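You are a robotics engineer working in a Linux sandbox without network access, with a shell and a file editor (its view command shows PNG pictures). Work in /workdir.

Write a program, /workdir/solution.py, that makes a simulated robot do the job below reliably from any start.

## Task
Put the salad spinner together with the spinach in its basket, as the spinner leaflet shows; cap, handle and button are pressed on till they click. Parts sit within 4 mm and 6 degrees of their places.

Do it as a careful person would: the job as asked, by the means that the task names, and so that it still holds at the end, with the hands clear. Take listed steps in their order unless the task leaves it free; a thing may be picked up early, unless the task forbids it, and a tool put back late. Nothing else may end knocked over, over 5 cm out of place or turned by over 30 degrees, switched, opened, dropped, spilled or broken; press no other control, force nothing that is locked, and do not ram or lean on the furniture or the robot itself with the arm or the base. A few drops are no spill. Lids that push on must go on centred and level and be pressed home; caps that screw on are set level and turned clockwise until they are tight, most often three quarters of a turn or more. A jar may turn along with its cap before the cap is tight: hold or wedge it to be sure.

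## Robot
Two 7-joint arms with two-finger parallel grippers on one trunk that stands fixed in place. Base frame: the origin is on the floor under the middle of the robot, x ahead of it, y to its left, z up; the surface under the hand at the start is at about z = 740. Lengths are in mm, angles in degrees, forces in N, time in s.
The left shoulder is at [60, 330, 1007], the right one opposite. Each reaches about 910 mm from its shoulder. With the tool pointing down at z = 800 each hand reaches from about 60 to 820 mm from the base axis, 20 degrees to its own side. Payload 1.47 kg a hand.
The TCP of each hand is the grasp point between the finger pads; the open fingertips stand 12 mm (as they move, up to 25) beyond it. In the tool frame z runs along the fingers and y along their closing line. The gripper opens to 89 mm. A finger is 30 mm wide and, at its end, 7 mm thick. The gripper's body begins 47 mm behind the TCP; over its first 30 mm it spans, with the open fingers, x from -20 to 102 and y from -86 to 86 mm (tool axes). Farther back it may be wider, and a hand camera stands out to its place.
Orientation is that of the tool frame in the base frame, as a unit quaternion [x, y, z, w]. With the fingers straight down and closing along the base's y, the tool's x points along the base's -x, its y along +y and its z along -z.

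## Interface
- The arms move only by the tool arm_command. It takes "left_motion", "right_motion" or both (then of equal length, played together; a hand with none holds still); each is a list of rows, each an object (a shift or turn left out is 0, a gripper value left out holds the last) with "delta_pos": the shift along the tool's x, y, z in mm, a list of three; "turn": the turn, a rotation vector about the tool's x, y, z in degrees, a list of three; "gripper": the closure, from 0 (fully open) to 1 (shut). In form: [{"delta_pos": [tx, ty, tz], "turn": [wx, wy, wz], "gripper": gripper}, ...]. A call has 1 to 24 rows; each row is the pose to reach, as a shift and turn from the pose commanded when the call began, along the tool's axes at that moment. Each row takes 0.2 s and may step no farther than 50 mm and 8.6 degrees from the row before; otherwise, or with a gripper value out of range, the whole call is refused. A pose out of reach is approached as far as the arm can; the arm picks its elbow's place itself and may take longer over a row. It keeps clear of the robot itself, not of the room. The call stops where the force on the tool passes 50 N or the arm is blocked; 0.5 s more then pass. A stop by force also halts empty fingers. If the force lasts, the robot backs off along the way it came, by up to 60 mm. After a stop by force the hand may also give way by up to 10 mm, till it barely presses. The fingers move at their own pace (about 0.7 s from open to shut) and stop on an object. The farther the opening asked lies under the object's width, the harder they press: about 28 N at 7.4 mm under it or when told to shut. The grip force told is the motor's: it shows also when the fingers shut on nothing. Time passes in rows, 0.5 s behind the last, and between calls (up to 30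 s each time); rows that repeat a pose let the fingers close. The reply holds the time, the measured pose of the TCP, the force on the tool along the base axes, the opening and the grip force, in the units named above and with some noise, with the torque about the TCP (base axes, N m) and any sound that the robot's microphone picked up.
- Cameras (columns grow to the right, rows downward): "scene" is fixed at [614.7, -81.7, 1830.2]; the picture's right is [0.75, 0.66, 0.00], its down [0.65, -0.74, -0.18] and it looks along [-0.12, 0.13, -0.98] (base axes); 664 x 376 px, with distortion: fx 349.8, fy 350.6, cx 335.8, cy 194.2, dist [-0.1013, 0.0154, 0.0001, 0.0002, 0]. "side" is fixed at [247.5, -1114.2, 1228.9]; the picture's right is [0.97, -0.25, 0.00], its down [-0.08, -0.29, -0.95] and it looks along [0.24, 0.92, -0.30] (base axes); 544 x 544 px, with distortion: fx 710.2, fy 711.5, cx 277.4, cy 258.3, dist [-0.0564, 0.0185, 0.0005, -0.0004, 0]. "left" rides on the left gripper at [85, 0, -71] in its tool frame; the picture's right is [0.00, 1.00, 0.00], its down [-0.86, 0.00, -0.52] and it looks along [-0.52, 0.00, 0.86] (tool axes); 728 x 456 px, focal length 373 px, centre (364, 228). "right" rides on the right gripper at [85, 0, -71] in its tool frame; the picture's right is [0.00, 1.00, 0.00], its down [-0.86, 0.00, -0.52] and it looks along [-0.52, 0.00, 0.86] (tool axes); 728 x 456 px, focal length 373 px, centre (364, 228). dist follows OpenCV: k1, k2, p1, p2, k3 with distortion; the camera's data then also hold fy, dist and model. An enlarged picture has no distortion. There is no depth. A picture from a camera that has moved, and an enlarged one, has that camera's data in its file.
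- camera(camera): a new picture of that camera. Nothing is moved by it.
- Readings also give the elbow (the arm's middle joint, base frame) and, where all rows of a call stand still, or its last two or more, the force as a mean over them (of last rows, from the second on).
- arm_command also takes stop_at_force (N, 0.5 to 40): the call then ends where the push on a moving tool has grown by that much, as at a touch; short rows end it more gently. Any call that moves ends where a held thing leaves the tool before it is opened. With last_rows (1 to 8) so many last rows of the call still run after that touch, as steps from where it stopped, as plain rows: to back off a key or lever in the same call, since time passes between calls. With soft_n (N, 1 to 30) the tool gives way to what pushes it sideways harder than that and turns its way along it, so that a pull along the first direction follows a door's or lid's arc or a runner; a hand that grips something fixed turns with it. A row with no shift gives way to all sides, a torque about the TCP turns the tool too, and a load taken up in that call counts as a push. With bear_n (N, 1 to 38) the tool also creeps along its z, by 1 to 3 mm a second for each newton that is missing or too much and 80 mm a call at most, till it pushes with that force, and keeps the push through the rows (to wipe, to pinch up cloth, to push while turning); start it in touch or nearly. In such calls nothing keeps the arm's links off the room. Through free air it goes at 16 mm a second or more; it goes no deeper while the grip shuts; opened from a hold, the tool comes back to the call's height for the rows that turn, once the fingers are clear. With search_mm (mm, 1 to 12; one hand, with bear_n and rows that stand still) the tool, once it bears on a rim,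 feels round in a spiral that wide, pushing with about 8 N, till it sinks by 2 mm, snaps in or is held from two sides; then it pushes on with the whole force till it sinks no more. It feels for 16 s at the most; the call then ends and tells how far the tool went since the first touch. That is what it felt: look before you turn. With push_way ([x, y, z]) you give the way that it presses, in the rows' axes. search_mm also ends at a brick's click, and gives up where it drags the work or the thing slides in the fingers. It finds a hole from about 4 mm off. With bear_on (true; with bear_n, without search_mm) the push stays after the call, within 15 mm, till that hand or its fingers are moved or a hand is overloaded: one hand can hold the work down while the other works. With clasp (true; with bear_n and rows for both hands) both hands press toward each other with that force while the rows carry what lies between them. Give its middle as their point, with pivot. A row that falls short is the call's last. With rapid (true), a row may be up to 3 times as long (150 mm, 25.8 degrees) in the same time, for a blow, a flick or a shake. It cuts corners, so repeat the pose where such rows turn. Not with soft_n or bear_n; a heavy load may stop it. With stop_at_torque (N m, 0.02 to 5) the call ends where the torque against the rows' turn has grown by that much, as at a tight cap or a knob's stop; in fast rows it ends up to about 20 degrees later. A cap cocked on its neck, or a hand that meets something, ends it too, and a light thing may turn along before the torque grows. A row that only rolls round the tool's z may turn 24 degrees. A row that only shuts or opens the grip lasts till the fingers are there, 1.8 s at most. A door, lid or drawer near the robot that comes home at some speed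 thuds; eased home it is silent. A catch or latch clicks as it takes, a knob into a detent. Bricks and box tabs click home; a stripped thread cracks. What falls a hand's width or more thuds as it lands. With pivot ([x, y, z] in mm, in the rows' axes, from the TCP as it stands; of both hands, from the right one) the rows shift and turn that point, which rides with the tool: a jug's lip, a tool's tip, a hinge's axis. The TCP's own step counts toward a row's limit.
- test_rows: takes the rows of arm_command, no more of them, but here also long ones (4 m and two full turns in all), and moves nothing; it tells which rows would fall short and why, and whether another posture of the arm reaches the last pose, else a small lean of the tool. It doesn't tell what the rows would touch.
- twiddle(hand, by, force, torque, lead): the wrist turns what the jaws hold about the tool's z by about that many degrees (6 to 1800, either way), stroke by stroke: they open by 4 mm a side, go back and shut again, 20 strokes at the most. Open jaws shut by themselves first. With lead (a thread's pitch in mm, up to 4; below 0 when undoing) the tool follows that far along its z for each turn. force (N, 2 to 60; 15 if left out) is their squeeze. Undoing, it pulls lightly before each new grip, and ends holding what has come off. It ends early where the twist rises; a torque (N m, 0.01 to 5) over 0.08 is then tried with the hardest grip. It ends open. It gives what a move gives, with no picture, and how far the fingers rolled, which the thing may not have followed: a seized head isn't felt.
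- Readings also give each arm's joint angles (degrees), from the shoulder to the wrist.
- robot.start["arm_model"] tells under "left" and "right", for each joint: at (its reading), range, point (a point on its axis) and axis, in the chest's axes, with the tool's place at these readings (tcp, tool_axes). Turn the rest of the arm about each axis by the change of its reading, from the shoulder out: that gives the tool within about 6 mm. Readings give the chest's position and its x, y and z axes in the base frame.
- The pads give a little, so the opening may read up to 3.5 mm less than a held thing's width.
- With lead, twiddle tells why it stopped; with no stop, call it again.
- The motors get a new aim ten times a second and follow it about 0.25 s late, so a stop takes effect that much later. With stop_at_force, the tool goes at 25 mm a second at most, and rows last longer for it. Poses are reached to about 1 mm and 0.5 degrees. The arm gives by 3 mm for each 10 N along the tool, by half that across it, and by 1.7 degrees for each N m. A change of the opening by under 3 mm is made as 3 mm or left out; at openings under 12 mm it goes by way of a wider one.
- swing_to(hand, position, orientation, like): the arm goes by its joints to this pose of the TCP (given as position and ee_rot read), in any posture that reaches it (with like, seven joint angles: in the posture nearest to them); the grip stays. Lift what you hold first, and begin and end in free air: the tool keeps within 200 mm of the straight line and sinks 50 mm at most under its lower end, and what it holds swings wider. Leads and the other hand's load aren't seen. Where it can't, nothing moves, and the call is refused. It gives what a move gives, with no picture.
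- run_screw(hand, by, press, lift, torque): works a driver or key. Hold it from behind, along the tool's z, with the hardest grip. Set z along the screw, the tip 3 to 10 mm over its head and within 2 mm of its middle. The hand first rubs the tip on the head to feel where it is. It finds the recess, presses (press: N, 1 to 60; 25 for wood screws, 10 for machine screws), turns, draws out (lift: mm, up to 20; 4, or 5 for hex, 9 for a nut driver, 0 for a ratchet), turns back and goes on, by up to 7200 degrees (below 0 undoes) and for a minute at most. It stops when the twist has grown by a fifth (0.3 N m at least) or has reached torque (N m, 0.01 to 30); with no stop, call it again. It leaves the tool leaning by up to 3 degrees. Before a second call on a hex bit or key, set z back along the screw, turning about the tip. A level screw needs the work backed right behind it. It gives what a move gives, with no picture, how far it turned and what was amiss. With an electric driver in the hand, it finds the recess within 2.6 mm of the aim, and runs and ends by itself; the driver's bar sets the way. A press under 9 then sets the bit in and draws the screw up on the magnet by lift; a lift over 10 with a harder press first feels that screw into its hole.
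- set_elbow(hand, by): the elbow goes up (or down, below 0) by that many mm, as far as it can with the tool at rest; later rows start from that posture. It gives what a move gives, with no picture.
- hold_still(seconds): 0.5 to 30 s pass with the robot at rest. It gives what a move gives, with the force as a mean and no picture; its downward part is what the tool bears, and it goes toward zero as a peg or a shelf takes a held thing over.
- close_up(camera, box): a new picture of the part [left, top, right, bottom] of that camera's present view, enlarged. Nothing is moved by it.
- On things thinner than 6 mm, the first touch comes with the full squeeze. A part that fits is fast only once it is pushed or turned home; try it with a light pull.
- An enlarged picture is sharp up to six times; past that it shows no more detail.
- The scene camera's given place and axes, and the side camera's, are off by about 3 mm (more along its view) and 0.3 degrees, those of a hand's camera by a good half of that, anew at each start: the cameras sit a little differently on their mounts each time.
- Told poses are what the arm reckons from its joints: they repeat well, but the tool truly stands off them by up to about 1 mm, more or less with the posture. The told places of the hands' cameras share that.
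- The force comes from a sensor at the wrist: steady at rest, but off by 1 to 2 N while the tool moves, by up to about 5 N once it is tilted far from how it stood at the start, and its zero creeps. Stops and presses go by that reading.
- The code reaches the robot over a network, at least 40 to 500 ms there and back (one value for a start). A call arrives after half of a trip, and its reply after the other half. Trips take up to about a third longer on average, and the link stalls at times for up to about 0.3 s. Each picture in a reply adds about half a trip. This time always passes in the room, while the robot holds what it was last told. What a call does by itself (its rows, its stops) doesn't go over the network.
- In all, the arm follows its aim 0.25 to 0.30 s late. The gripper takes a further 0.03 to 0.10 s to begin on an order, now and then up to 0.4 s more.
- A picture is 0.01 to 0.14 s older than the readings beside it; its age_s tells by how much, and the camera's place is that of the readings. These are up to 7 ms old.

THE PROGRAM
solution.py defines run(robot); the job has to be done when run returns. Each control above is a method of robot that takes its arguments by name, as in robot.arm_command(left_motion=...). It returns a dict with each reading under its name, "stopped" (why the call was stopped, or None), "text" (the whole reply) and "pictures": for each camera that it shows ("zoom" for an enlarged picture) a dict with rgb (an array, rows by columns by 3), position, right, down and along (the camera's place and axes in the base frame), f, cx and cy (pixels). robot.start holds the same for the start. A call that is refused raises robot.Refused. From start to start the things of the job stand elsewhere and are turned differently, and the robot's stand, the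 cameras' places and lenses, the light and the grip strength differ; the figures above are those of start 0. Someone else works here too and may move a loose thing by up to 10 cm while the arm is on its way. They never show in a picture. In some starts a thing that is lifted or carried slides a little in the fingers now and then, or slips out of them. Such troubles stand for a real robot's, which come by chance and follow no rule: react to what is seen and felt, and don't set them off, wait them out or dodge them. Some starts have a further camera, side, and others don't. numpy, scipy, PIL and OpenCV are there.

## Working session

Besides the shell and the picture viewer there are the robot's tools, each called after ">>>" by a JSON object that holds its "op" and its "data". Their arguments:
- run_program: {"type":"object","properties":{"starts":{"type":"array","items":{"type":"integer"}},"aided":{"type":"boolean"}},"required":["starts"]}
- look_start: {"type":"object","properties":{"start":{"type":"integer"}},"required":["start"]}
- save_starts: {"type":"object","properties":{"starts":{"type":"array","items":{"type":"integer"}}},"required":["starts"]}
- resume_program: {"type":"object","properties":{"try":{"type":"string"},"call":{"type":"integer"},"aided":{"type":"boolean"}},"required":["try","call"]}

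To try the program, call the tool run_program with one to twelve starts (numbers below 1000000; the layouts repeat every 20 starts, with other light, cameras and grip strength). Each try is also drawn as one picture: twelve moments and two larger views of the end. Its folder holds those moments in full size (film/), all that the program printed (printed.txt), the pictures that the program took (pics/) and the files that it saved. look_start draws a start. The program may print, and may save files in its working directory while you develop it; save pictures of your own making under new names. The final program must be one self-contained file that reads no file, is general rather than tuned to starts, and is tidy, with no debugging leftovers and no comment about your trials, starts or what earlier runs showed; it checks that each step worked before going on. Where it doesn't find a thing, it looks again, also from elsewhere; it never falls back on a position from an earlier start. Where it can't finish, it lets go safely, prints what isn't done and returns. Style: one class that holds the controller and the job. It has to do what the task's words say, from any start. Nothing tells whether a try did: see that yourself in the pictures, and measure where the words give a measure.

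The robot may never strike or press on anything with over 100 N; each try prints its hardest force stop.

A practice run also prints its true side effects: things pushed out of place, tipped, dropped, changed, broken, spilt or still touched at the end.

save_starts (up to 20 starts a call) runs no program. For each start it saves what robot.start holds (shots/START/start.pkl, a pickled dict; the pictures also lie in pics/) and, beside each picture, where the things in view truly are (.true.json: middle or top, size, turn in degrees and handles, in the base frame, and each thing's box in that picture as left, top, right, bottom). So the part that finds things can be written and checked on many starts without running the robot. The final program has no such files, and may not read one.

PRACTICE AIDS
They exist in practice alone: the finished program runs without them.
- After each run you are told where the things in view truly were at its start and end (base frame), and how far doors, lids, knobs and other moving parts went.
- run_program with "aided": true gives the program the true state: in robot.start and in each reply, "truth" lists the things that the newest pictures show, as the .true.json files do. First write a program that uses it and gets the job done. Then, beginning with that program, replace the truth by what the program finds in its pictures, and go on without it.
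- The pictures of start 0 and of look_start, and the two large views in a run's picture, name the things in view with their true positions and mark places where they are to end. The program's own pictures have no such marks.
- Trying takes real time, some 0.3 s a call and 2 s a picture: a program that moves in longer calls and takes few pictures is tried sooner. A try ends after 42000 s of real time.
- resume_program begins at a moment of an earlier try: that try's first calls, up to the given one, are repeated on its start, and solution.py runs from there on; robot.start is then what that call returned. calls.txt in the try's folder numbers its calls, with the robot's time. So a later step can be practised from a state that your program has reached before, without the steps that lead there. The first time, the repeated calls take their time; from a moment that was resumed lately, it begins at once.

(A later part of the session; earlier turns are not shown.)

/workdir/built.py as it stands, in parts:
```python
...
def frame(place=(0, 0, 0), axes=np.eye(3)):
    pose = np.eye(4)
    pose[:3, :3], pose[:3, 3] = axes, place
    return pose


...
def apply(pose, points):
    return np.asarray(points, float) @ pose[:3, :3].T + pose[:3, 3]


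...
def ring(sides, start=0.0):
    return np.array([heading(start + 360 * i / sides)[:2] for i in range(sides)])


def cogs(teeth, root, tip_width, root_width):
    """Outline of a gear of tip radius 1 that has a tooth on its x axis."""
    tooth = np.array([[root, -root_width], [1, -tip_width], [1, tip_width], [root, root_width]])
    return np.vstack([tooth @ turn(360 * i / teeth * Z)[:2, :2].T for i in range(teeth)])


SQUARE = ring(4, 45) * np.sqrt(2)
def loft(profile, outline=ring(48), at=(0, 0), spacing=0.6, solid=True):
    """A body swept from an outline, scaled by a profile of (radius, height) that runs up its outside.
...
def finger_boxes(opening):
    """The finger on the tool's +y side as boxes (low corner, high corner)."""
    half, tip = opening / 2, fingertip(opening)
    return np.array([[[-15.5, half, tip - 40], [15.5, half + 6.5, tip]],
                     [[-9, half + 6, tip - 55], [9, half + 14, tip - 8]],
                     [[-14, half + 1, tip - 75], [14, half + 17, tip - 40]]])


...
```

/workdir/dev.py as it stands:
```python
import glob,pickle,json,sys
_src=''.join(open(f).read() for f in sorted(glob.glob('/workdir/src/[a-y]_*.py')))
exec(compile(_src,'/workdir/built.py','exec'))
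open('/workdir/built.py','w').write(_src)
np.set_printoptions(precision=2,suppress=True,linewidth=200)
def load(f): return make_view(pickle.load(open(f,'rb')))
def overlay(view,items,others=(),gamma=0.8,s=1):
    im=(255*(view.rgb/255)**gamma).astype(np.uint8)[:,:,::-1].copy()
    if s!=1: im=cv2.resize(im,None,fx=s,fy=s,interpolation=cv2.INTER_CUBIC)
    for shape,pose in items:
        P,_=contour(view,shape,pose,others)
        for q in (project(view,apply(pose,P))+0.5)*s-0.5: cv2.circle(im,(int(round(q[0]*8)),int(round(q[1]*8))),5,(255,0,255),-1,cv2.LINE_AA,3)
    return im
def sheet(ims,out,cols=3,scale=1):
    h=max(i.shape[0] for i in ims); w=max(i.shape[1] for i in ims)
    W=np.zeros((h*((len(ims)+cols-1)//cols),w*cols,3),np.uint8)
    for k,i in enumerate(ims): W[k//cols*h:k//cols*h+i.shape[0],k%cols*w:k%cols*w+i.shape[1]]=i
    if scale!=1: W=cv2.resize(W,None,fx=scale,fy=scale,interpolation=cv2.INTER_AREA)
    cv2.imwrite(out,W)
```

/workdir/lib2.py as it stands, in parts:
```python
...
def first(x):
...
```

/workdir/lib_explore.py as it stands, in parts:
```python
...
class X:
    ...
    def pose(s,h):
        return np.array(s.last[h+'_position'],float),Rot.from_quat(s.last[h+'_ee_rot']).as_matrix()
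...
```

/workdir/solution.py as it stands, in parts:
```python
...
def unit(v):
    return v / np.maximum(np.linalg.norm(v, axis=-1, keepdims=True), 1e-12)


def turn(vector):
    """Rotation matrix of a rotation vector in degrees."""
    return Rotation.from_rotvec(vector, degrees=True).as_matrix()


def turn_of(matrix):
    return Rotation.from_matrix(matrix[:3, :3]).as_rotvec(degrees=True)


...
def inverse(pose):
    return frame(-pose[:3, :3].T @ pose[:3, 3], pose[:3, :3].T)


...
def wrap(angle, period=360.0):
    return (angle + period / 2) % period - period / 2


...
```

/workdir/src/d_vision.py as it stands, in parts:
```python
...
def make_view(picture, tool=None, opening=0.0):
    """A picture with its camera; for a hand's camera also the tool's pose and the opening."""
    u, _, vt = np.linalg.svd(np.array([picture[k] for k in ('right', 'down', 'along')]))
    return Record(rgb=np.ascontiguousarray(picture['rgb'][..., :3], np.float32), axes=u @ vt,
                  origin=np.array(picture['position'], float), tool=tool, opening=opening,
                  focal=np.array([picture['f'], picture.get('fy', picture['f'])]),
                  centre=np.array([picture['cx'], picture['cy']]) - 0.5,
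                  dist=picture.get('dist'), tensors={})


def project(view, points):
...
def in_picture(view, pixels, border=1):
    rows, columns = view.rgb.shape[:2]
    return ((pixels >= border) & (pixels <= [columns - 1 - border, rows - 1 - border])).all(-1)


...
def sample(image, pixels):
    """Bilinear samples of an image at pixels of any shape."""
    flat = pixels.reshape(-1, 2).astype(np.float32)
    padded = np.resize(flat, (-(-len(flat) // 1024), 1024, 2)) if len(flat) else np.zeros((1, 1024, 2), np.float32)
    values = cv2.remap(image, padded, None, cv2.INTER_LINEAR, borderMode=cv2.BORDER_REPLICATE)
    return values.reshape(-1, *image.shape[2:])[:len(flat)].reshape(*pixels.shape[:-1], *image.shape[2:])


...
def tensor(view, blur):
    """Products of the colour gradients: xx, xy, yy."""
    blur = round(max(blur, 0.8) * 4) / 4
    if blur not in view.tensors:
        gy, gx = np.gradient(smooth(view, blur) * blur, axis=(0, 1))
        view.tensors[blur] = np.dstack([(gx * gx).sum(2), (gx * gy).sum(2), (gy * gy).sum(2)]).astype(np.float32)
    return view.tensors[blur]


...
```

View /workdir/v.png

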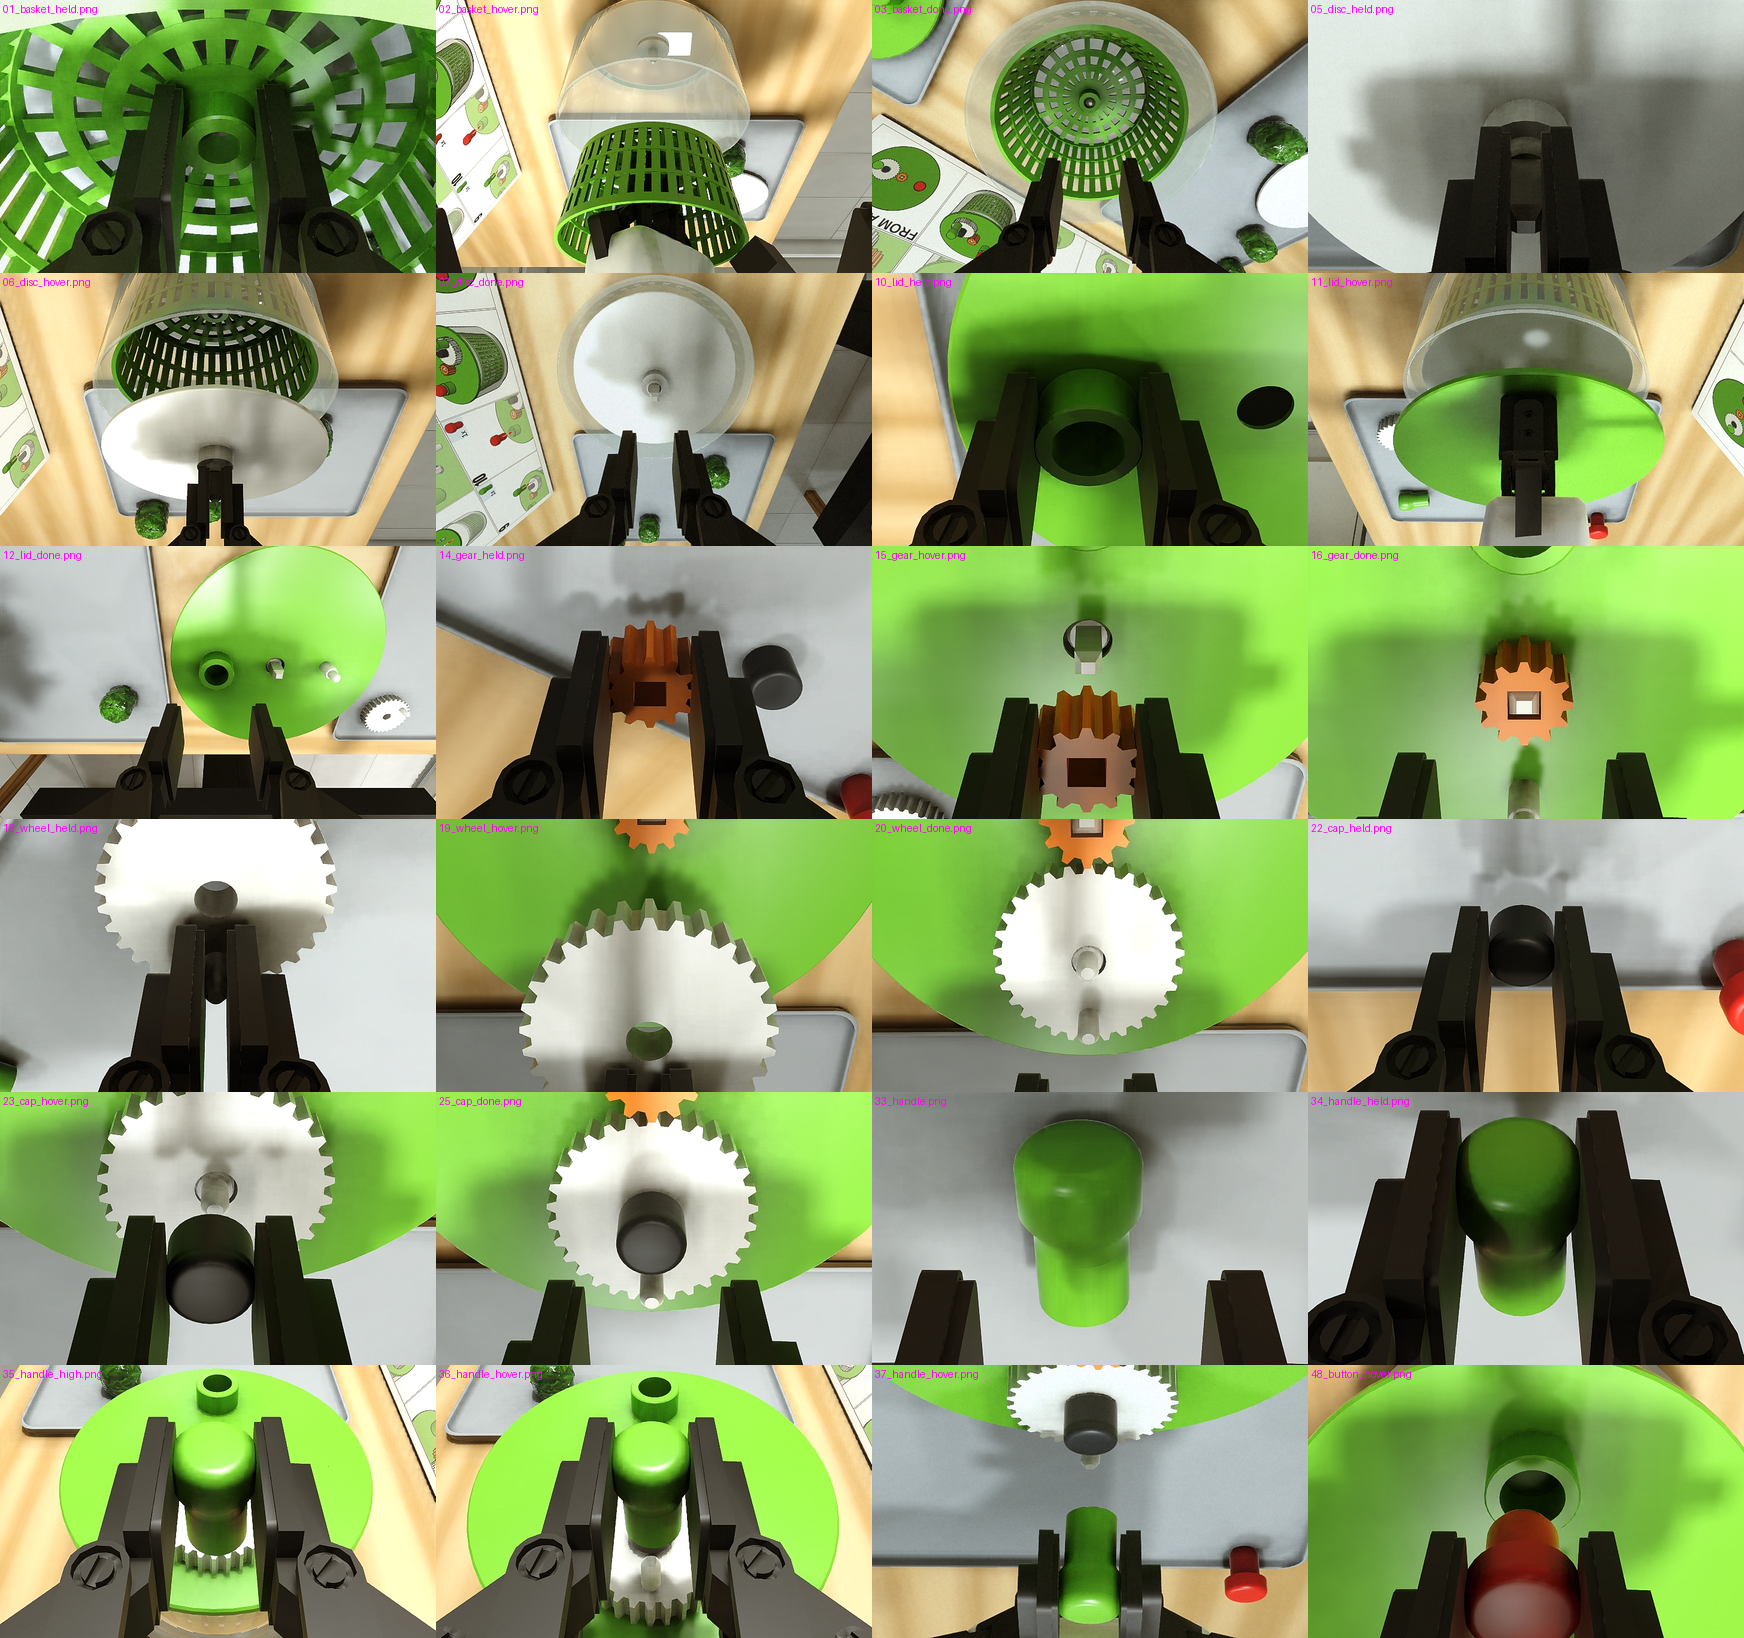

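```bash
cd /workdir && python3 - <<'E'
import pickle,json,numpy as np
from scipy.spatial.transform import Rotation as R
for i in range(20):
    s=pickle.load(open(f'shots/{i}/start.pkl','rb'))
    T={}
    import glob
    for f in glob.glob(f'shots/{i}/pics/*.true.json'):
        for t in json.load(open(f))['things']: T[(t['name'],tuple(t['centre']))]=t
    o=[]
    for h in ('left','right'):
        M=R.from_quat(s[h+'_ee_rot']).as_matrix()
        o.append(f"{np.round(s[h+'_position']).astype(int)} yaw {np.degrees(np.arctan2(M[1,1],M[0,1]))-90:.0f} tilt {np.degrees(np.arccos(-M[2,2])):.0f} J7 {s[h+'_joint angles'][6]:.0f}")
    b=[t for t in T.values() if 'bowl' in t['name']][0]
    l=[t for t in T.values() if 'leaf' in t['name']]
    print(i,*o,'bowl',b['centre'][:2],b['yaw'],'leaf',[(np.array(t['centre'])-b['centre'],t['yaw'],t['size']) for t in l][:1],'lid',[t['yaw'] for t in T.values() if 'lid' in t['name']],'disc',[t['yaw'] for t in T.values() if 'disc' in t['name']])
print(s.keys()); print(s['arm_model']['right'])
E
grep -h -i "test_rows" -r runs/*/calls.txt | head -3; tail -30 runs/014_start10/printed.txt | cut -c1-260
```

```text
0 [ 425  184 1039] yaw 0 tilt 0 J7 -154 [ 430 -172 1037] yaw 0 tilt 0 J7 -140 bowl [584.0, 96.0] -92.0 leaf [] lid [-90.0] disc [-90.0]
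1 [ 426  180 1054] yaw 0 tilt 0 J7 -154 [ 437 -154 1032] yaw 0 tilt 0 J7 -141 bowl [579.0, 27.0] -76.0 leaf [] lid [-90.0] disc [-89.0]
2 [ 424  187 1067] yaw 0 tilt 0 J7 -154 [ 435 -160 1046] yaw 0 tilt 0 J7 -139 bowl [498.0, 76.0] 101.0 leaf [] lid [-90.0] disc [-90.0]
3 [ 433  165 1068] yaw 0 tilt 0 J7 -153 [ 420 -196 1041] yaw -0 tilt 0 J7 -138 bowl [620.0, 25.0] -95.0 leaf [] lid [-90.0] disc [-85.0]
4 [ 381   89 1072] yaw 0 tilt 0 J7 -140 [ 396 -238 1046] yaw 0 tilt 0 J7 -138 bowl [642.0, -23.0] -89.0 leaf [] lid [-90.0] disc [-93.0]
5 [ 357  598 1100] yaw -0 tilt 0 J7 136 [ 426 -183 1025] yaw 0 tilt 0 J7 -139 bowl [643.0, 36.0] -94.0 leaf [] lid [-90.0] disc [-91.0]
6 [ 367  136 1106] yaw 0 tilt 0 J7 -139 [ 340 -195 1115] yaw 0 tilt 0 J7 -138 bowl [494.0, -16.0] -108.0 leaf [] lid [-90.0] disc [-90.0]
7 [ 528   74 1115] yaw 0 tilt 0 J7 -148 [ 404 -226 1033] yaw 0 tilt 0 J7 -138 bowl [407.0, -25.0] 169.0 leaf [(array([335.,  37.,  85.]), -92.0, [420.0, 193.0, 265.0])] lid [-90.0] disc [-88.0]
8 [ 454  306 1053] yaw 0 tilt 0 J7 -155 [ 435 -158 1022] yaw 0 tilt 0 J7 -141 bowl [565.0, 113.0] -89.0 leaf [] lid [-89.0] disc [-90.0]
9 [ 367  135 1094] yaw -0 tilt 0 J7 -139 [ 362 -149 1112] yaw 0 tilt 0 J7 -140 bowl [611.0, 83.0] -95.0 leaf [] lid [-88.0] disc [-90.0]
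10 [ 385   73 1069] yaw 0 tilt 0 J7 -141 [ 383 -260 1071] yaw 0 tilt 0 J7 -139 bowl [571.0, -12.0] -82.0 leaf [] lid [-90.0] disc [-90.0]
11 [ 444  129 1032] yaw 0 tilt 0 J7 -149 [ 328 -628 1032] yaw -0 tilt 0 J7 133 bowl [602.0, -12.0] -88.0 leaf [] lid [-89.0] disc [-88.0]
12 [ 431  166 1022] yaw 0 tilt 0 J7 -153 [ 420 -193 1034] yaw 0 tilt 0 J7 -139 bowl [451.0, 32.0] -76.0 leaf [(array([290., -59.,  85.]), -90.0, [420.0, 193.0, 265.0])] lid [-90.0] disc [-90.0]
13 [ 419  197 1035] yaw 0 tilt 0 J7 -155 [ 417 -202 1030] yaw -0 tilt 0 J7 -139 bowl [632.0, 31.0] 168.0 leaf [] lid [-90.0] disc [-88.0]
14 [ 423  188 1047] yaw 0 tilt 0 J7 -154 [ 416 -204 1038] yaw -0 tilt 0 J7 -138 bowl [590.0, 38.0] -1.0 leaf [] lid [-90.0] disc [-90.0]
15 [ 377  106 1069] yaw 0 tilt 0 J7 -141 [ 408 -218 1098] yaw 0 tilt 0 J7 -140 bowl [458.0, 15.0] -172.0 leaf [] lid [-90.0] disc [-91.0]
16 [ 368  135 1098] yaw 0 tilt 0 J7 -139 [ 431 -166 1054] yaw 0 tilt 0 J7 -139 bowl [461.0, 37.0] 8.0 leaf [(array([285.,  13.,  85.]), -93.0, [420.0, 193.0, 265.0])] lid [-90.0] disc [-89.0]
17 [ 560  329 1034] yaw 0 tilt 0 J7 -146 [ 362 -146 1102] yaw 0 tilt 0 J7 -140 bowl [429.0, 81.0] -75.0 leaf [(array([376., -53.,  85.]), -79.0, [420.0, 193.0, 265.0])] lid [-91.0] disc [-90.0]
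18 [ 447  117 1047] yaw 0 tilt 0 J7 -150 [ 396 -239 1113] yaw 0 tilt 0 J7 -140 bowl [609.0, -67.0] 6.0 leaf [] lid [-90.0] disc [-90.0]
19 [ 353  170 1107] yaw 0 tilt 0 J7 -135 [ 449 -114 1023] yaw -0 tilt 0 J7 -150 bowl [427.0, 81.0] -79.0 leaf [] lid [-90.0] disc [-90.0]
dict_keys(['stopped', 'text', 'time', 'left_position', 'left_ee_rot', 'left_contact_force', 'left_ft_torque', 'left_opening', 'left_grip_force', 'left_joint angles', 'left_elbow', 'right_position', 'right_ee_rot', 'right_contact_force', 'right_ft_torque', 'right_opening', 'right_grip_force', 'right_joint angles', 'right_elbow', 'chest position', 'chest axes', 'pictures', 'arm_model'])
{'at': [33.43, -6.42, -4.12, 114.76, -0.49, 71.65, -150.46], 'range': [[-175.0, 175.0], [-116.0, 118.0], [-175.0, 175.0], [-3.0, 181.0], [-175.0, 175.0], [-95.0, 178.0], [-175.0, 175.0]], 'point': [[60.0, -330.0, 0.0], [60.0, -330.0, 0.0], [32.6, -348.1, 291.2], [78.2, -322.5, 297.0], [382.7, -151.1, 262.8], [382.7, -151.1, 262.8], [448.8, -113.7, 165.8]], 'axis': [[0.0, 0.0, 1.0], [-0.551, 0.8345, 0.0], [-0.0933, -0.0616, 0.9937], [-0.4899, 0.8717, 0.008], [0.8262, 0.4672, -0.3148], [-0.4923, 0.8705, 0.0], [0.0, 0.0, -1.0]], 'slides': [False, False, False, False, False, False, False], 'tcp': [448.8, -113.7, 16.0], 'tool_axes': [[-1.0, 0.0009, 0.0], [0.0009, 1.0, 0.0], [0.0, 0.0, -1.0]]}
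42 72.1 s test_rows
r [578.  34. 912.] -> [578.3, 33.8, 912.6] F [0.5, 0.5, 0.3] o 36.4 0.0 J 26 36 13 77 -8 68 -50 
r [578.  34. 912.] -> [577.9, 33.4, 912.0] F [0.0, 0.3, -0.2] o 0.0 21.2 J 26 36 13 77 -8 68 -50 
r [578.  34. 890.] -> [578.3, 33.7, 890.0] F [0.3, 0.3, -0.2] o 0.0 20.6 J 26 36 13 79 -8 65 -50 ['heard: thud']
r [578.  34. 890.] -> [578.3, 34.0, 879.9] F [0.2, 0.6, 6.9] o 0.0 21.8 J 26 37 12 81 -9 63 -50 
   TRUTH button [657.0, 256.0, 756.0] 60.0 77 [737.0, 774.0] {}
   TRUTH bowl [573.0, -13.0, 788.0] -84.0 0 [740.0, 835.0] {}
   TRUTH wheel [572.0, -54.0, 853.0] -93.0 0 [839.0, 866.0] {}
r [578.3  34.  879.9] -> [578.2, 34.0, 879.8] F [1.0, 0.2, 13.0] o 0.0 22.0 J 26 36 12 82 -9 62 -50 
   TRUTH button [654.0, 262.0, 756.0] -34.0 77 [736.0, 775.0] {}
   TRUTH bowl [573.0, -13.0, 788.0] -84.0 0 [740.0, 835.0] {}
   TRUTH wheel [573.0, -54.0, 853.0] -93.0 0 [839.0, 866.0] {}
r [578.2  34.  879.8] -> [578.3, 34.1, 879.8] F [-0.8, -0.2, 19.4] o 0.0 22.2 J 26 36 12 81 -9 62 -50 
   TRUTH button [654.0, 262.0, 756.0] -34.0 77 [736.0, 775.0] {}
   TRUTH bowl [573.0, -13.0, 788.0] -84.0 0 [740.0, 836.0] {}
   TRUTH wheel [573.0, -54.0, 853.0] -93.0 0 [839.0, 866.0] {}
r [578.3  34.1 879.8] -> [578.3, 34.1, 879.7] F [-1.8, -0.1, 31.5] o 0.0 22.1 J 26 36 13 82 -9 62 -50 
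   TRUTH button [654.0, 262.0, 756.0] -34.0 77 [736.0, 775.0] {}
   TRUTH bowl [573.0, -13.0, 788.0] -84.0 0 [740.0, 836.0] {}
   TRUTH wheel [573.0, -54.0, 853.0] -93.0 0 [839.0, 866.0] {}
r [578.3  34.1 879.7] -> [578.3, 34.1, 879.6] F [1.0, 0.4, 35.8] o 0.0 21.8 J 26 36 13 82 -9 61 -50 
   TRUTH button [654.0, 262.0, 756.0] -34.0 77 [736.0, 775.0] {}
   TRUTH bowl [573.0, -13.0, 788.0] -84.0 0 [740.0, 836.0] {}
   TRUTH wheel [573.0, -54.0, 853.0] -93.0 0 [839.0, 866.0] {}
r [578.3  34.1 879.6] -> [574.4, 31.1, 879.9] F [0.3, 0.2, 2.5] o 0.0 22.1 J 26 37 13 81 -9 64 -50 
r [574.4  31.1 909.9] -> [574.0, 30.9, 908.4] F [0.1, 0.4, -0.4] o 0.0 20.5 J 26 35 13 78 -8 68 -50 
   TRUTH button [654.0, 262.0, 756.0] -34.0 77 [736.0, 775.0] {}
   TRUTH lid [571.0, -14.0, 846.0] -91.0 0 [829.0, 862.0] {}
   TRUTH bowl [572.0, -13.0, 788.0] -84.0 0 [740.0, 835.0] {}
r [574.   30.9 958.4] -> [573.3, 31.2, 958.4] F [0.1, -0.1, -0.6] o 0.0 20.1 J 26 34 13 73 -8 75 -50 
l [571.  262.4 884.6] -> [570.1, 263.5, 884.8] F [0.5, 0.3, 0.3] o 87.8 0.2 J 10 29 -29 108 68 88 40 
```

View /workdir/runs/014_start10/film.png

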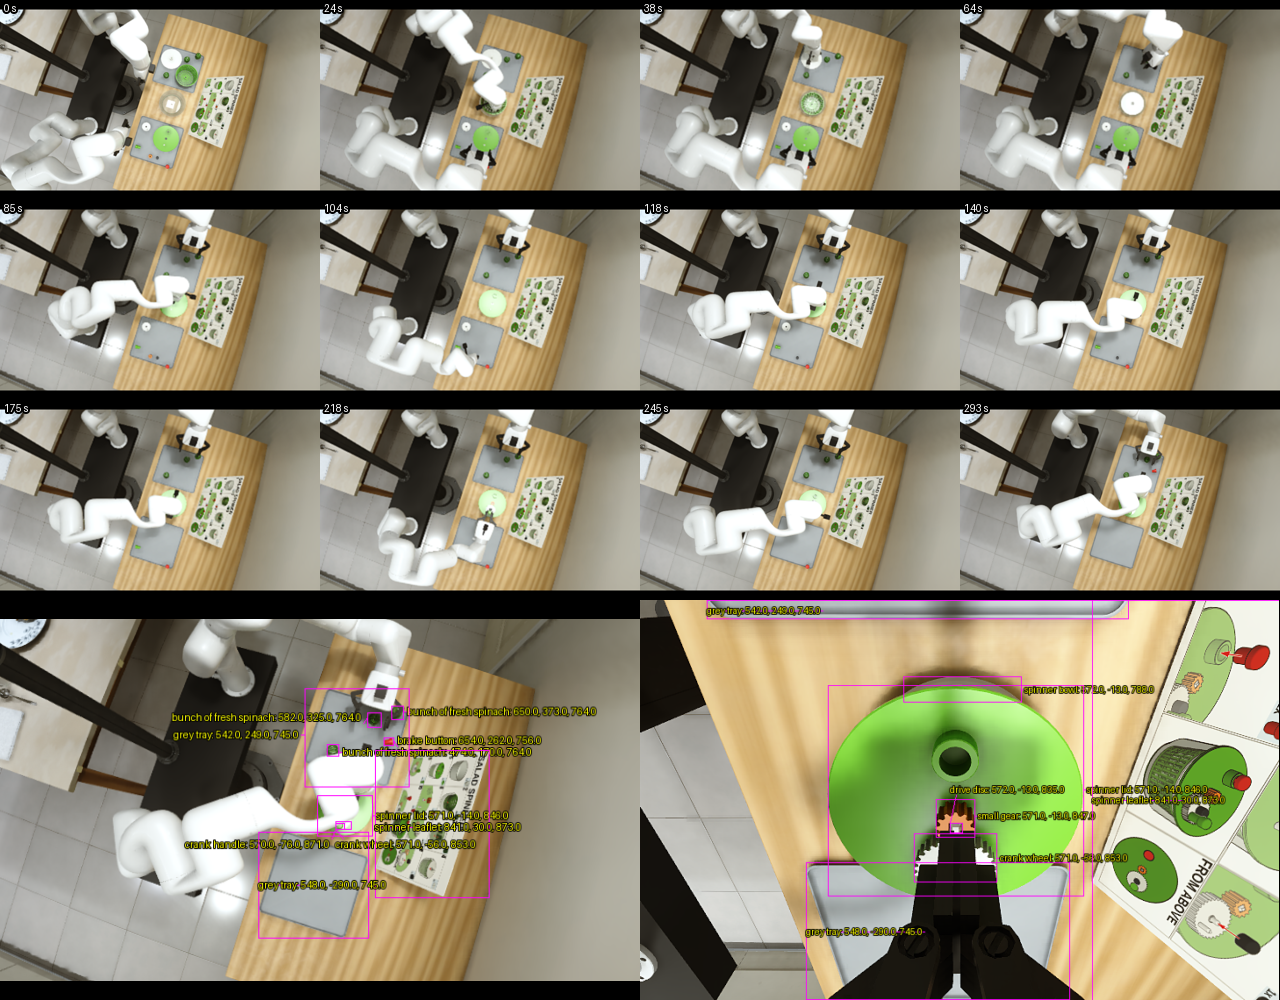

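```bash
cd /workdir && cat > src/c_parts.py <<'E'
# ---------------------------------------------------------------- the parts

def rounded(radius, top, fillet):
    """Profile of a rounded upper edge and of the top behind it."""
    return [*((radius + fillet * (np.cos(a) - 1), top + fillet * (np.sin(a) - 1))
              for a in np.linspace(0, np.pi / 2, 5)), (0, top)]


def toothed(teeth, tip, root, height):
    return loft([(0, 0), (tip, 0), (tip, height), (0, height)], cogs(teeth, root / tip, 0.9 / tip, 1.9 / tip))


def part(colour, hull, body, key=(), pitch=0, period=0):
    """colour and hull (corners of the outer profile) serve to spot it. body is its main piece, which repeats
    every pitch degrees; key holds the pieces that tell its turn, which repeats every period degrees."""
    return Record(colour=colour, hull=np.array(hull, float), body=body, key=list(key), shape=[*body, *key],
                  pitch=pitch, period=period)


FINE = ring(96)
SOCKET, AXLE, CRANK = -50.0, 42.0, 21.0

PARTS = {
    'bowl': part('white', [(16, 4), (16, 8)], [
        loft([(0, 4), (16, 4), (16, 8), (5, 8), (5, 18.8), (1.5, 24), (0, 24)]),
        loft([(86, 94.5), (86, 95), (83.5, 95), (83.5, 94.5)], FINE)]),
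    'basket': part('green', [(58, 0), (74, 72)], [
        loft([(5.7, 0), (58, 0), (73, 66), (74, 72), (71, 72), (55.5, 3), (10.5, 3), (10.5, 14.3), (5.7, 14.3),
              (5.7, 0)], FINE)]),
    'spinach': part('leaf', [(20, 8), (20, 30), (12, 40)], [loft([(0, 0), (14, 0), (20, 6), *rounded(20, 40, 8)])]),
    'disc': part('white', [(75, 6), (75, 8)], [
        loft([(0, 0), (67.4, 0), (69.3, 4), (69.3, 6), (75, 6), (75, 8), (12, 8), (12, 18), (7, 18), (7, 22),
              (6, 23), (0, 23)], FINE)], [
        loft([(4, 23), (4, 39), (2, 43), (0, 43)], SQUARE)], period=90),
    'lid': part('green', [(89, 6), (89, 10)], [
        loft([(7.8, 6), (79, 0), (81, 4), (81, 6), (89, 6), (89, 9), (88, 10), (7.8, 10), (7.8, 6)], FINE)], [
        loft([(16.5, 10), (14.5, 10), (14.5, 25.2), (13.7, 26), (9.5, 26), (9.5, 10)], at=(SOCKET, 0)),
        loft([(7, 10), (5, 10), (5, 24), (3.5, 24), (3.5, 30.5), (2, 33), (0, 33)], at=(AXLE, 0))], period=360),
    'gear': part('orange', [(12, 0), (12, 16)], [toothed(12, 13, 10.4, 16)], [
        loft([(6.5, 16), (4.45, 16), (4.45, 0)], SQUARE, solid=False)], pitch=30, period=90),
    'wheel': part('white', [(29.5, 13)], [
        toothed(30, 30.7, 28.1, 13), loft([(7.5, 13), (5.5, 13), (5.5, 0)], solid=False)], [
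        loft([(5.5, 13), (3.5, 13), (3.5, 24.4), (2, 27), (0, 27)], at=(CRANK, 0))], pitch=12, period=360),
    'cap': part('black', [(9.5, 0), (9.5, 14)], [loft([(0, 0), (9.5, 0), *rounded(9.5, 15, 2)])]),
    'handle': part('green', [(14, 6), (14, 18)], [
        loft([(0, 0), (9, 0), (9, 18.6), (11.5, 22.8), *rounded(11.5, 36, 4)])]),
    'button': part('red', [(9, 0), (13, 20), (13, 28)], [
        loft([(0, 0), (7, 0), (9, 2.7), (9, 20), (13, 20), *rounded(13, 30, 2.7)])]),
}


E
cat > src/e_search.py <<'E'


def tint(view, colour):
    """How much of a colour each pixel has; a part of that colour stands out by about 1."""
    if colour not in view.cache:
        r, g, b = cv2.split(cv2.GaussianBlur(view.rgb, (0, 0), 0.8))
        green = np.clip((g - np.maximum(0.9 * r, b)) / (g + 15) / 0.25, 0, 1)
        view.cache[colour] = np.float32({
            'green': lambda: green * np.clip((g - 30) / 50, 0, 1),
            'leaf': lambda: green * np.clip((190 - g) / 70, 0, 1),
            'red': lambda: np.clip(((r - np.maximum(g, b)) / (r + 15) - 0.3) / 0.2, 0, 1),
            'orange': lambda: np.clip((np.minimum(r - g, 0.8 * (g - b) * r / (g + 15)) / (r + 15) - 0.1) / 0.2, 0, 1.5),
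            'black': lambda: np.clip((135 - view.rgb.max(2)) / 50, 0, 1) * (1 - green),
            'white': lambda: np.minimum(np.minimum(r, g), b) / 25,
        }[colour]())
    return view.cache[colour]


def stand_out(view, part, feet):
    """How well the part's outline, standing at each of these places, parts its colour from the rest."""
    ways = ring(20)
    sight = feet + part.hull[-1, 1] * Z - view.origin
    slant = sight[:, :2] @ ways.T / -sight[:, 2:]
    radius, height = np.moveaxis(part.hull[(part.hull[:, 0] + slant[..., None] * part.hull[:, 1]).argmax(2)], 2, 0)
    margin = 2.0 + 0.04 * part.hull[:, 0].max()
    levels, seen = [], True
    for offset in (-margin, margin):
        points = feet[:, None] + np.dstack([(radius + offset)[..., None] * ways, height])
        pixels = project(view, points)
        levels.append(sample(tint(view, part.colour), pixels))
        seen = seen & (sample(clear_of_fingers(view), pixels) > 0.5) & in_picture(view, pixels)
    return (np.clip(levels[0] - levels[1], -1, 1) * seen).sum(1) / np.maximum(seen.sum(1), 15)


def clear_of_fingers(view):
    if 'clear' not in view.cache:
        mask = np.ones(view.rgb.shape[:2], np.float32)
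        for low, high in finger_boxes(view.opening):
            corners = np.stack(np.meshgrid(*zip(low - 1.5, high + 1.5)), -1).reshape(-1, 3)
            for side in (1, -1):
                pixels = project(view, apply(view.tool, corners * [1, side, 1]))
                cv2.fillConvexPoly(mask, cv2.convexHull(pixels.astype(np.int32)), 0)
        view.cache['clear'] = mask
    return view.cache['clear']


def spots(view, part, centre, reach, most=4):
    """The likeliest places of a part within reach of a centre, as (score, place), best first."""
    step = 1.5 + part.hull[:, 0].max() / 30
    feet = lattice(centre, reach, step)
    pixels = project(view, feet + part.hull[-1, 1] * Z)
    feet = feet[in_picture(view, pixels)]
    found = []
    scores = stand_out(view, part, feet) if len(feet) else []
    while len(found) < most and len(feet):
        near = lattice(feet[scores.argmax()], step, step / 4)
        fine = stand_out(view, part, near)
        weight = np.exp((fine - fine.max()) / 0.02)
        found.append((fine.max(), weight @ near / weight.sum()))
        others = np.linalg.norm(feet - found[-1][1], axis=1) > 1.5 * part.hull[:, 0].max()
        feet, scores = feet[others], scores[others]
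    return sorted(found, key=lambda spot: -spot[0])


def lattice(centre, reach, step, axes=np.eye(3)[:2]):
    line = np.arange(-round(reach / step), round(reach / step) + 1) * step
    return centre + np.stack(np.meshgrid(*[line] * len(axes)), -1).reshape(-1, len(axes)) @ axes
E
sed -i 's/tensors={}/cache={}/; s/view\.tensors/view.cache/g' src/d_vision.py
cat > t8.py <<'E'
from dev import *
import time
def startview(i,h):
    s=pickle.load(open(f'shots/{i}/start.pkl','rb'))
    v=make_view(s['pictures'][h],frame(s[h+'_position'],Rotation.from_quat(s[h+'_ee_rot']).as_matrix()),s[h+'_opening'])
    T={}
    for f in glob.glob(f'shots/{i}/pics/*.true.json'):
        for t in json.load(open(f))['things']: T[(t['name'],tuple(t['centre']))]=t
    return v,list(T.values())
if __name__=='__main__':
  for k in sys.argv[1:] or PARTS:
    good=[];bad=[];t0=time.time();err=[];miss=[]
    for i in range(20):
        for h in ('left','right'):
            v,T=startview(i,h); bx=[t for t in T if 'bowl' in t['name']][0]['centre'][0]
            ts=[np.array(t['centre']) for t in T if t['name'].endswith(k)]
            sp=spots(v,PARTS[k],np.array([500,v.origin[1],740 if k=='bowl' else 744]),350,6)
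            for sc,p in sp:
                d=min(np.linalg.norm((p-t)[:2]) for t in ts) if ts else 99
                if d<9: good.append((round(sc,2),i,h[0])); err.append(d)
                elif p[0]<bx+150: bad.append((round(sc,2),i,h[0],p[:2].round().tolist()))
            for t in ts:
                q=project(v,t)
                if in_picture(v,q,30) and sample(clear_of_fingers(v),q[None])[0]>.5 and abs(t[1]-v.origin[1])<300 and min(np.linalg.norm((p-t)[:2]) for _,p in sp)>=9: miss.append((i,h[0]))
    print(k,len(good),'err',np.percentile(err,[50,90,100]),'t',round((time.time()-t0)/40,2),'\n  good',sorted(good)[:7],'median',np.median([g[0] for g in good]),'\n  bad',sorted(bad)[::-1][:4],'\n  miss',miss)
E
python3 t8.py 2>&1 | sed 's/np.float64//g; s/np.float32//g'
```

```text
bowl 33 err [2.91 5.7  7.03] t 0.56 
  good [((1.0), 0, 'l'), ((1.0), 0, 'r'), ((1.0), 1, 'l'), ((1.0), 1, 'r'), ((1.0), 2, 'l'), ((1.0), 2, 'r'), ((1.0), 3, 'l')] median 1.0 
  bad [((1.0), 18, 'l', [378.0, 286.0]), ((1.0), 14, 'r', [350.0, 3.0]), ((1.0), 14, 'l', [356.0, 362.0]), ((1.0), 14, 'l', [352.0, 40.0])] 
  miss []
basket 20 err [1.99 4.74 8.42] t 0.15 
  good [((0.48), 5, 'l'), ((0.55), 4, 'l'), ((0.57), 10, 'l'), ((0.58), 3, 'l'), ((0.61), 9, 'l'), ((0.62), 7, 'l'), ((0.65), 14, 'l')] median 0.7 
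  bad [((0.88), 12, 'r', [471.0, -195.0]), ((0.87), 16, 'r', [472.0, -192.0]), ((0.8), 2, 'r', [520.0, -150.0]), ((0.78), 19, 'r', [516.0, -142.0])] 
  miss []
spinach 45 err [3.19 6.71 8.1 ] t 0.52 
  good [((0.18), 5, 'l'), ((0.32), 19, 'l'), ((0.34), 1, 'r'), ((0.38), 13, 'l'), ((0.48), 18, 'l'), ((0.49), 15, 'l'), ((0.5), 13, 'l')] median 0.69 
  bad [((0.45), 11, 'l', [660.0, 200.0]), ((0.45), 9, 'l', [676.0, 267.0]), ((0.42), 18, 'l', [667.0, 145.0]), ((0.41), 4, 'l', [753.0, 156.0])] 
  miss []
disc 18 err [2.74 4.45 5.67] t 0.19 
  good [((0.87), 12, 'l'), ((1.0), 0, 'l'), ((1.0), 1, 'l'), ((1.0), 2, 'l'), ((1.0), 3, 'l'), ((1.0), 4, 'l'), ((1.0), 5, 'l')] median 1.0 
  bad [((0.71), 13, 'r', [736.0, -53.0]), ((0.7), 9, 'r', [732.0, 10.0]), ((0.67), 10, 'r', [610.0, 48.0]), ((0.67), 3, 'r', [732.0, -63.0])] 
  miss []
lid 28 err [2.21 4.86 6.53] t 0.13 
  good [((0.63), 7, 'l'), ((0.67), 4, 'l'), ((0.75), 9, 'l'), ((0.75), 15, 'l'), ((0.76), 15, 'r'), ((0.83), 7, 'r'), ((0.83), 17, 'r')] median 0.9 
  bad [((0.89), 7, 'l', [508.0, 215.0]), ((0.8), 16, 'l', [545.0, 270.0]), ((0.72), 2, 'l', [612.0, 322.0]), ((0.72), 1, 'l', [712.0, 266.0])] 
  miss []
gear 17 err [2.8  5.06 8.04] t 0.66 
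  good [((0.48), 14, 'r'), ((0.51), 13, 'r'), ((0.53), 3, 'r'), ((0.55), 5, 'r'), ((0.59), 9, 'r'), ((0.61), 17, 'r'), ((0.66), 4, 'r')] median 0.75 
  bad [((0.37), 8, 'r', [452.0, -283.0]), ((0.33), 6, 'l', [454.0, -124.0]), ((0.3), 15, 'r', [499.0, -358.0]), ((0.3), 10, 'r', [681.0, -431.0])] 
  miss [(18, 'r')]
wheel 32 err [2.44 4.66 6.2 ] t 0.39 
  good [((0.73), 12, 'r'), ((0.8), 2, 'l'), ((0.8), 8, 'l'), ((0.87), 16, 'r'), ((0.93), 0, 'l'), ((0.95), 14, 'l'), ((0.98), 10, 'l')] median 1.0 
  bad [((0.95), 9, 'r', [302.0, -267.0]), ((0.95), 4, 'r', [336.0, -344.0]), ((0.93), 6, 'r', [274.0, 28.0]), ((0.91), 18, 'l', [383.0, 275.0])] 
  miss []
cap 19 err [2.17 3.51 4.02] t 0.7 
  good [((0.47), 12, 'r'), ((0.69), 16, 'r'), ((0.72), 4, 'r'), ((0.74), 1, 'r'), ((0.76), 17, 'r'), ((0.77), 19, 'r'), ((0.79), 7, 'r')] median 0.84 
  bad [((0.75), 4, 'r', [651.0, -409.0]), ((0.58), 9, 'r', [747.0, -292.0]), ((0.57), 6, 'r', [541.0, -418.0]), ((0.56), 3, 'r', [448.0, 153.0])] 
  miss []
handle 19 err [5.86 7.99 8.59] t 0.55 
  good [((0.38), 19, 'r'), ((0.44), 7, 'r'), ((0.45), 4, 'r'), ((0.46), 0, 'r'), ((0.46), 15, 'r'), ((0.47), 9, 'l'), ((0.48), 17, 'r')] median 0.51 
  bad [((0.57), 10, 'l', [675.0, 393.0]), ((0.55), 1, 'r', [466.0, -248.0]), ((0.53), 16, 'l', [376.0, 207.0]), ((0.5), 16, 'l', [502.0, 393.0])] 
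  miss [(1, 'r')]
button 19 err [2.34 4.32 8.76] t 0.63 
  good [((0.54), 3, 'r'), ((0.6), 18, 'r'), ((0.66), 5, 'r'), ((0.68), 1, 'r'), ((0.69), 13, 'r'), ((0.75), 17, 'r'), ((0.78), 19, 'r')] median 0.84 
  bad [((0.49), 4, 'r', [653.0, -411.0]), ((0.44), 7, 'r', [539.0, -389.0]), ((0.44), 6, 'r', [544.0, -421.0]), ((0.42), 13, 'r', [705.0, -339.0])] 
  miss []
```

```bash
cd /workdir
mkdir -p tails && cat > src/f_arm.py <<'E'


# ------------------------------------------------------------ arms and hands

SIDE = {'left': 1, 'right': -1}
OTHER = {'left': 'right', 'right': 'left'}
WIDEST = 88.8
LENS = frame([85, 0, -71], np.array([[0, 1, 0], [-0.8563, 0, -0.5165], [-0.5165, 0, 0.8563]]).T)
LENS_SLANT, FOCAL, PICTURE = 31.1, 373.4, np.array([728, 456])


def pointing(yaw, pitch=0.0):
    """Tool axes: fingers down and camera opposite the yaw, then pitched towards the camera's side."""
    return turn(yaw * Z) @ np.diag([-1.0, 1.0, -1.0]) @ turn(pitch * Y)


def looking(target, distance, yaw, slant):
    """The tool pose whose camera has the target in its middle, slanted so far from the vertical."""
    axes = pointing(yaw, LENS_SLANT - slant)
    return frame(target - axes @ apply(LENS, distance * Z), axes)


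def hand_boxes(opening):
    """The half of a hand on the tool's +y side as boxes (low corner, high corner)."""
    knuckle = 53 + 0.42 * opening
    return np.vstack([finger_boxes(opening), [
        [[-14, 0, -75], [14, knuckle, -34]], [[-23, 0, -150], [23, 53, -46]], [[-45, 0, -290], [45, 45, -130]],
        [[72, 0, -104], [112, 24, -63]], [[0, 0, -150], [80, 12, -90]], [[-56, 0, -122], [0, 24, -80]]]])


def corners(boxes):
    return np.vstack([np.stack(np.meshgrid(*zip(low, high)), -1).reshape(-1, 3) * [1, side, 1]
                      for low, high in boxes for side in (1, -1)])


def posture(shoulder, place, along):
    """With the TCP at a place and the fingers along a direction: how far the arm is stretched,
    and where the tool's x points when the last joint is in the middle of its range."""
    line = place - 247 * along - shoulder
    across = line - (line @ along) * along
    line = line - 76 * unit(across)
    stretch = np.linalg.norm(line)
    bend = np.degrees(np.arccos(np.clip((stretch ** 2 + 351 ** 2 - 298 ** 2) / (702 * stretch), -1, 1))) + 13
    forearm = turn(bend * unit(np.cross(Z, line))) @ line
    return stretch, unit(forearm - (forearm @ along) * along)


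def wrist_roll(shoulder, pose):
    middle = posture(shoulder, pose[:3, 3], pose[:3, 2])[1]
    return np.degrees(np.arctan2(-middle @ pose[:3, 1], middle @ pose[:3, 0]))


def rolled(shoulder, place, along, roll):
    middle = posture(shoulder, place, along)[1]
    return frame(place, np.stack([middle, np.cross(along, middle), along], 1) @ turn(roll * Z))


def between(a, b, share):
    return frame(a[:3, 3] + share * (b - a)[:3, 3], a[:3, :3] @ turn(share * turn_of(inverse(a) @ b)))


def in_steps(poses, shift, angle=7.5):
    """The path through some poses, cut into equal steps no longer than shift and angle."""
    length = np.cumsum([0] + [1e-6 + max(np.linalg.norm((b - a)[:3, 3]) / shift,
                                         np.linalg.norm(turn_of(inverse(a) @ b)) / angle)
                              for a, b in zip(poses, poses[1:])])
    count = int(np.ceil(length[-1]))
    marks = np.interp(np.arange(1, count + 1) / count * length[-1], length, np.arange(len(poses)) * (1 - 1e-9))
    return [between(poses[int(m)], poses[int(m) + 1], m % 1) for m in marks]
E
cat > tails/collect.py <<'E'


import pickle
class J:
    def __init__(self, robot):
        self.robot=robot; self.state=dict(robot.start); self.k=0; self.truth={}
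        model=robot.start['arm_model']; chest=frame(robot.start['chest position'],np.array(robot.start['chest axes']).T)
        self.shoulder={h:apply(chest,model[h]['point'][1]) for h in SIDE}
    def tool(self,hand): return frame(self.state[hand+'_position'],Rotation.from_quat(self.state[hand+'_ee_rot']).as_matrix())
    def play(self,hand,poses,opening=None,**options):
        for i in range(0,len(poses),24):
            back=inverse(self.tool(hand))
            rows=[dict(delta_pos=(back@p)[:3,3].tolist(),turn=turn_of(back@p).tolist()) for p in poses[i:i+24]]
            if opening is not None: rows[0]['gripper']=1-opening/WIDEST
            r=self.robot.arm_command(**{hand+'_motion':rows},**options); self.state.update(r)
            t=self.tool(hand)
            print(hand,poses[i:i+24][-1][:3,3].round(1),r[hand+'_position'],r[hand+'_joint angles'],'roll',round(wrist_roll(self.shoulder[hand],t),1),'stretch',round(posture(self.shoulder[hand],t[:3,3],t[:3,2])[0]),r['stopped'])
    def across(self,hand,goal,**kw):
        start=self.tool(hand); sh=self.shoulder[hand]
        first=wrist_roll(sh,start); skew=wrap(-SIDE[hand]*self.state[hand+'_joint angles'][6]-first)
        first=-SIDE[hand]*self.state[hand+'_joint angles'][6]-skew
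        last=np.clip(wrap(wrist_roll(sh,goal)+skew),-170,170)-skew
        path=[rolled(sh,start[:3,3]+t*(goal-start)[:3,3],unit(start[:3,2]+t*(goal-start)[:3,2]),first+t*(last-first)) for t in np.linspace(0,1,25)]
        self.play(hand,in_steps(path,35),**kw)
    def keep(self,hand,r,key,name):
        self.k+=1
        for t in r.get('truth') or []: self.truth[(t['name'],tuple(t['centre']))]=t
        pickle.dump(dict(r['pictures'][key],tool=self.tool(hand),opening=self.state[hand+'_opening'],truth=r.get('truth')),open('%02d_%s.pkl'%(self.k,name),'wb'))
    def zoom(self,hand,P,radius,name):
        l=apply(inverse(self.tool(hand)@LENS),P); c=FOCAL*l[:2]/l[2]+PICTURE/2
        half=PICTURE/2*np.clip(radius*FOCAL/l[2]/228,1/6,1); c=np.clip(c,half,PICTURE-half)
        self.keep(hand,self.robot.close_up(camera=hand,box=np.round([*(c-half),*(c+half)]).astype(int).tolist()),'zoom',name)
def run(robot):
    j=J(robot)
    for h in SIDE:
        j.across(h,looking(np.array([520,260*SIDE[h],744.]),430,180,0))
    for h in SIDE: j.keep(h,robot.camera(camera=h),h,'over')
    T=list(j.truth.values()); B=np.array([t for t in T if 'bowl' in t['name']][0]['centre'])
    for t in T:
        k=t['name'].split()[-1]
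        if k in PARTS:
            P=np.array(t['centre']); h='left' if P[1]>=B[1] else 'right'
            j.zoom(h,P,max(t['size'][:2])/2+22,k)
    for h in SIDE:
        j.across(h,looking(B+[0,0,47],450,-90*SIDE[h],55)); j.zoom(h,B+[0,0,47],130,'bowl_side')
    r=robot.test_rows(right_motion=[dict(delta_pos=[0,0,100]),dict(delta_pos=[0,900,100]),dict(turn=[0,0,170])]); print(r)
E
cat > build.sh <<'E'
#!/bin/bash
cd /workdir; cat src/[a-y]_*.py $(for t in "$@"; do echo tails/$t.py; done) > solution.py; python3 -m py_compile solution.py
E
chmod +x build.sh; ./build.sh collect; python3 - <<'E'
from dev import *
for i in (0,5,11,17):
    s=pickle.load(open(f'shots/{i}/start.pkl','rb'))
    for h in SIDE:
        T=frame(s[h+'_position'],Rotation.from_quat(s[h+'_ee_rot']).as_matrix()); sh=np.array([60,330*SIDE[h],1007.])
        r=wrist_roll(sh,T); print(h,r,s[h+'_joint angles'][6],np.abs(rolled(sh,T[:3,3],T[:3,2],r)-T).max())
E
```

```text
left 158.10067343187794 -153.9 3.3306690738754696e-16
right -156.95035405238494 -139.9 2.970713952610282e-16
left -137.82869226971957 135.9 4.518954654919582e-16
right -158.04204505752773 -139.2 2.3011660394405485e-16
left 152.3101940608353 -149.2 2.8362728832220796e-16
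right 132.2147786063087 132.6 2.220446049250313e-16
left 179.89333714086212 -146.5 3.968179951296946e-16
right -149.09458356944108 -140.3 4.753142324176451e-16
```

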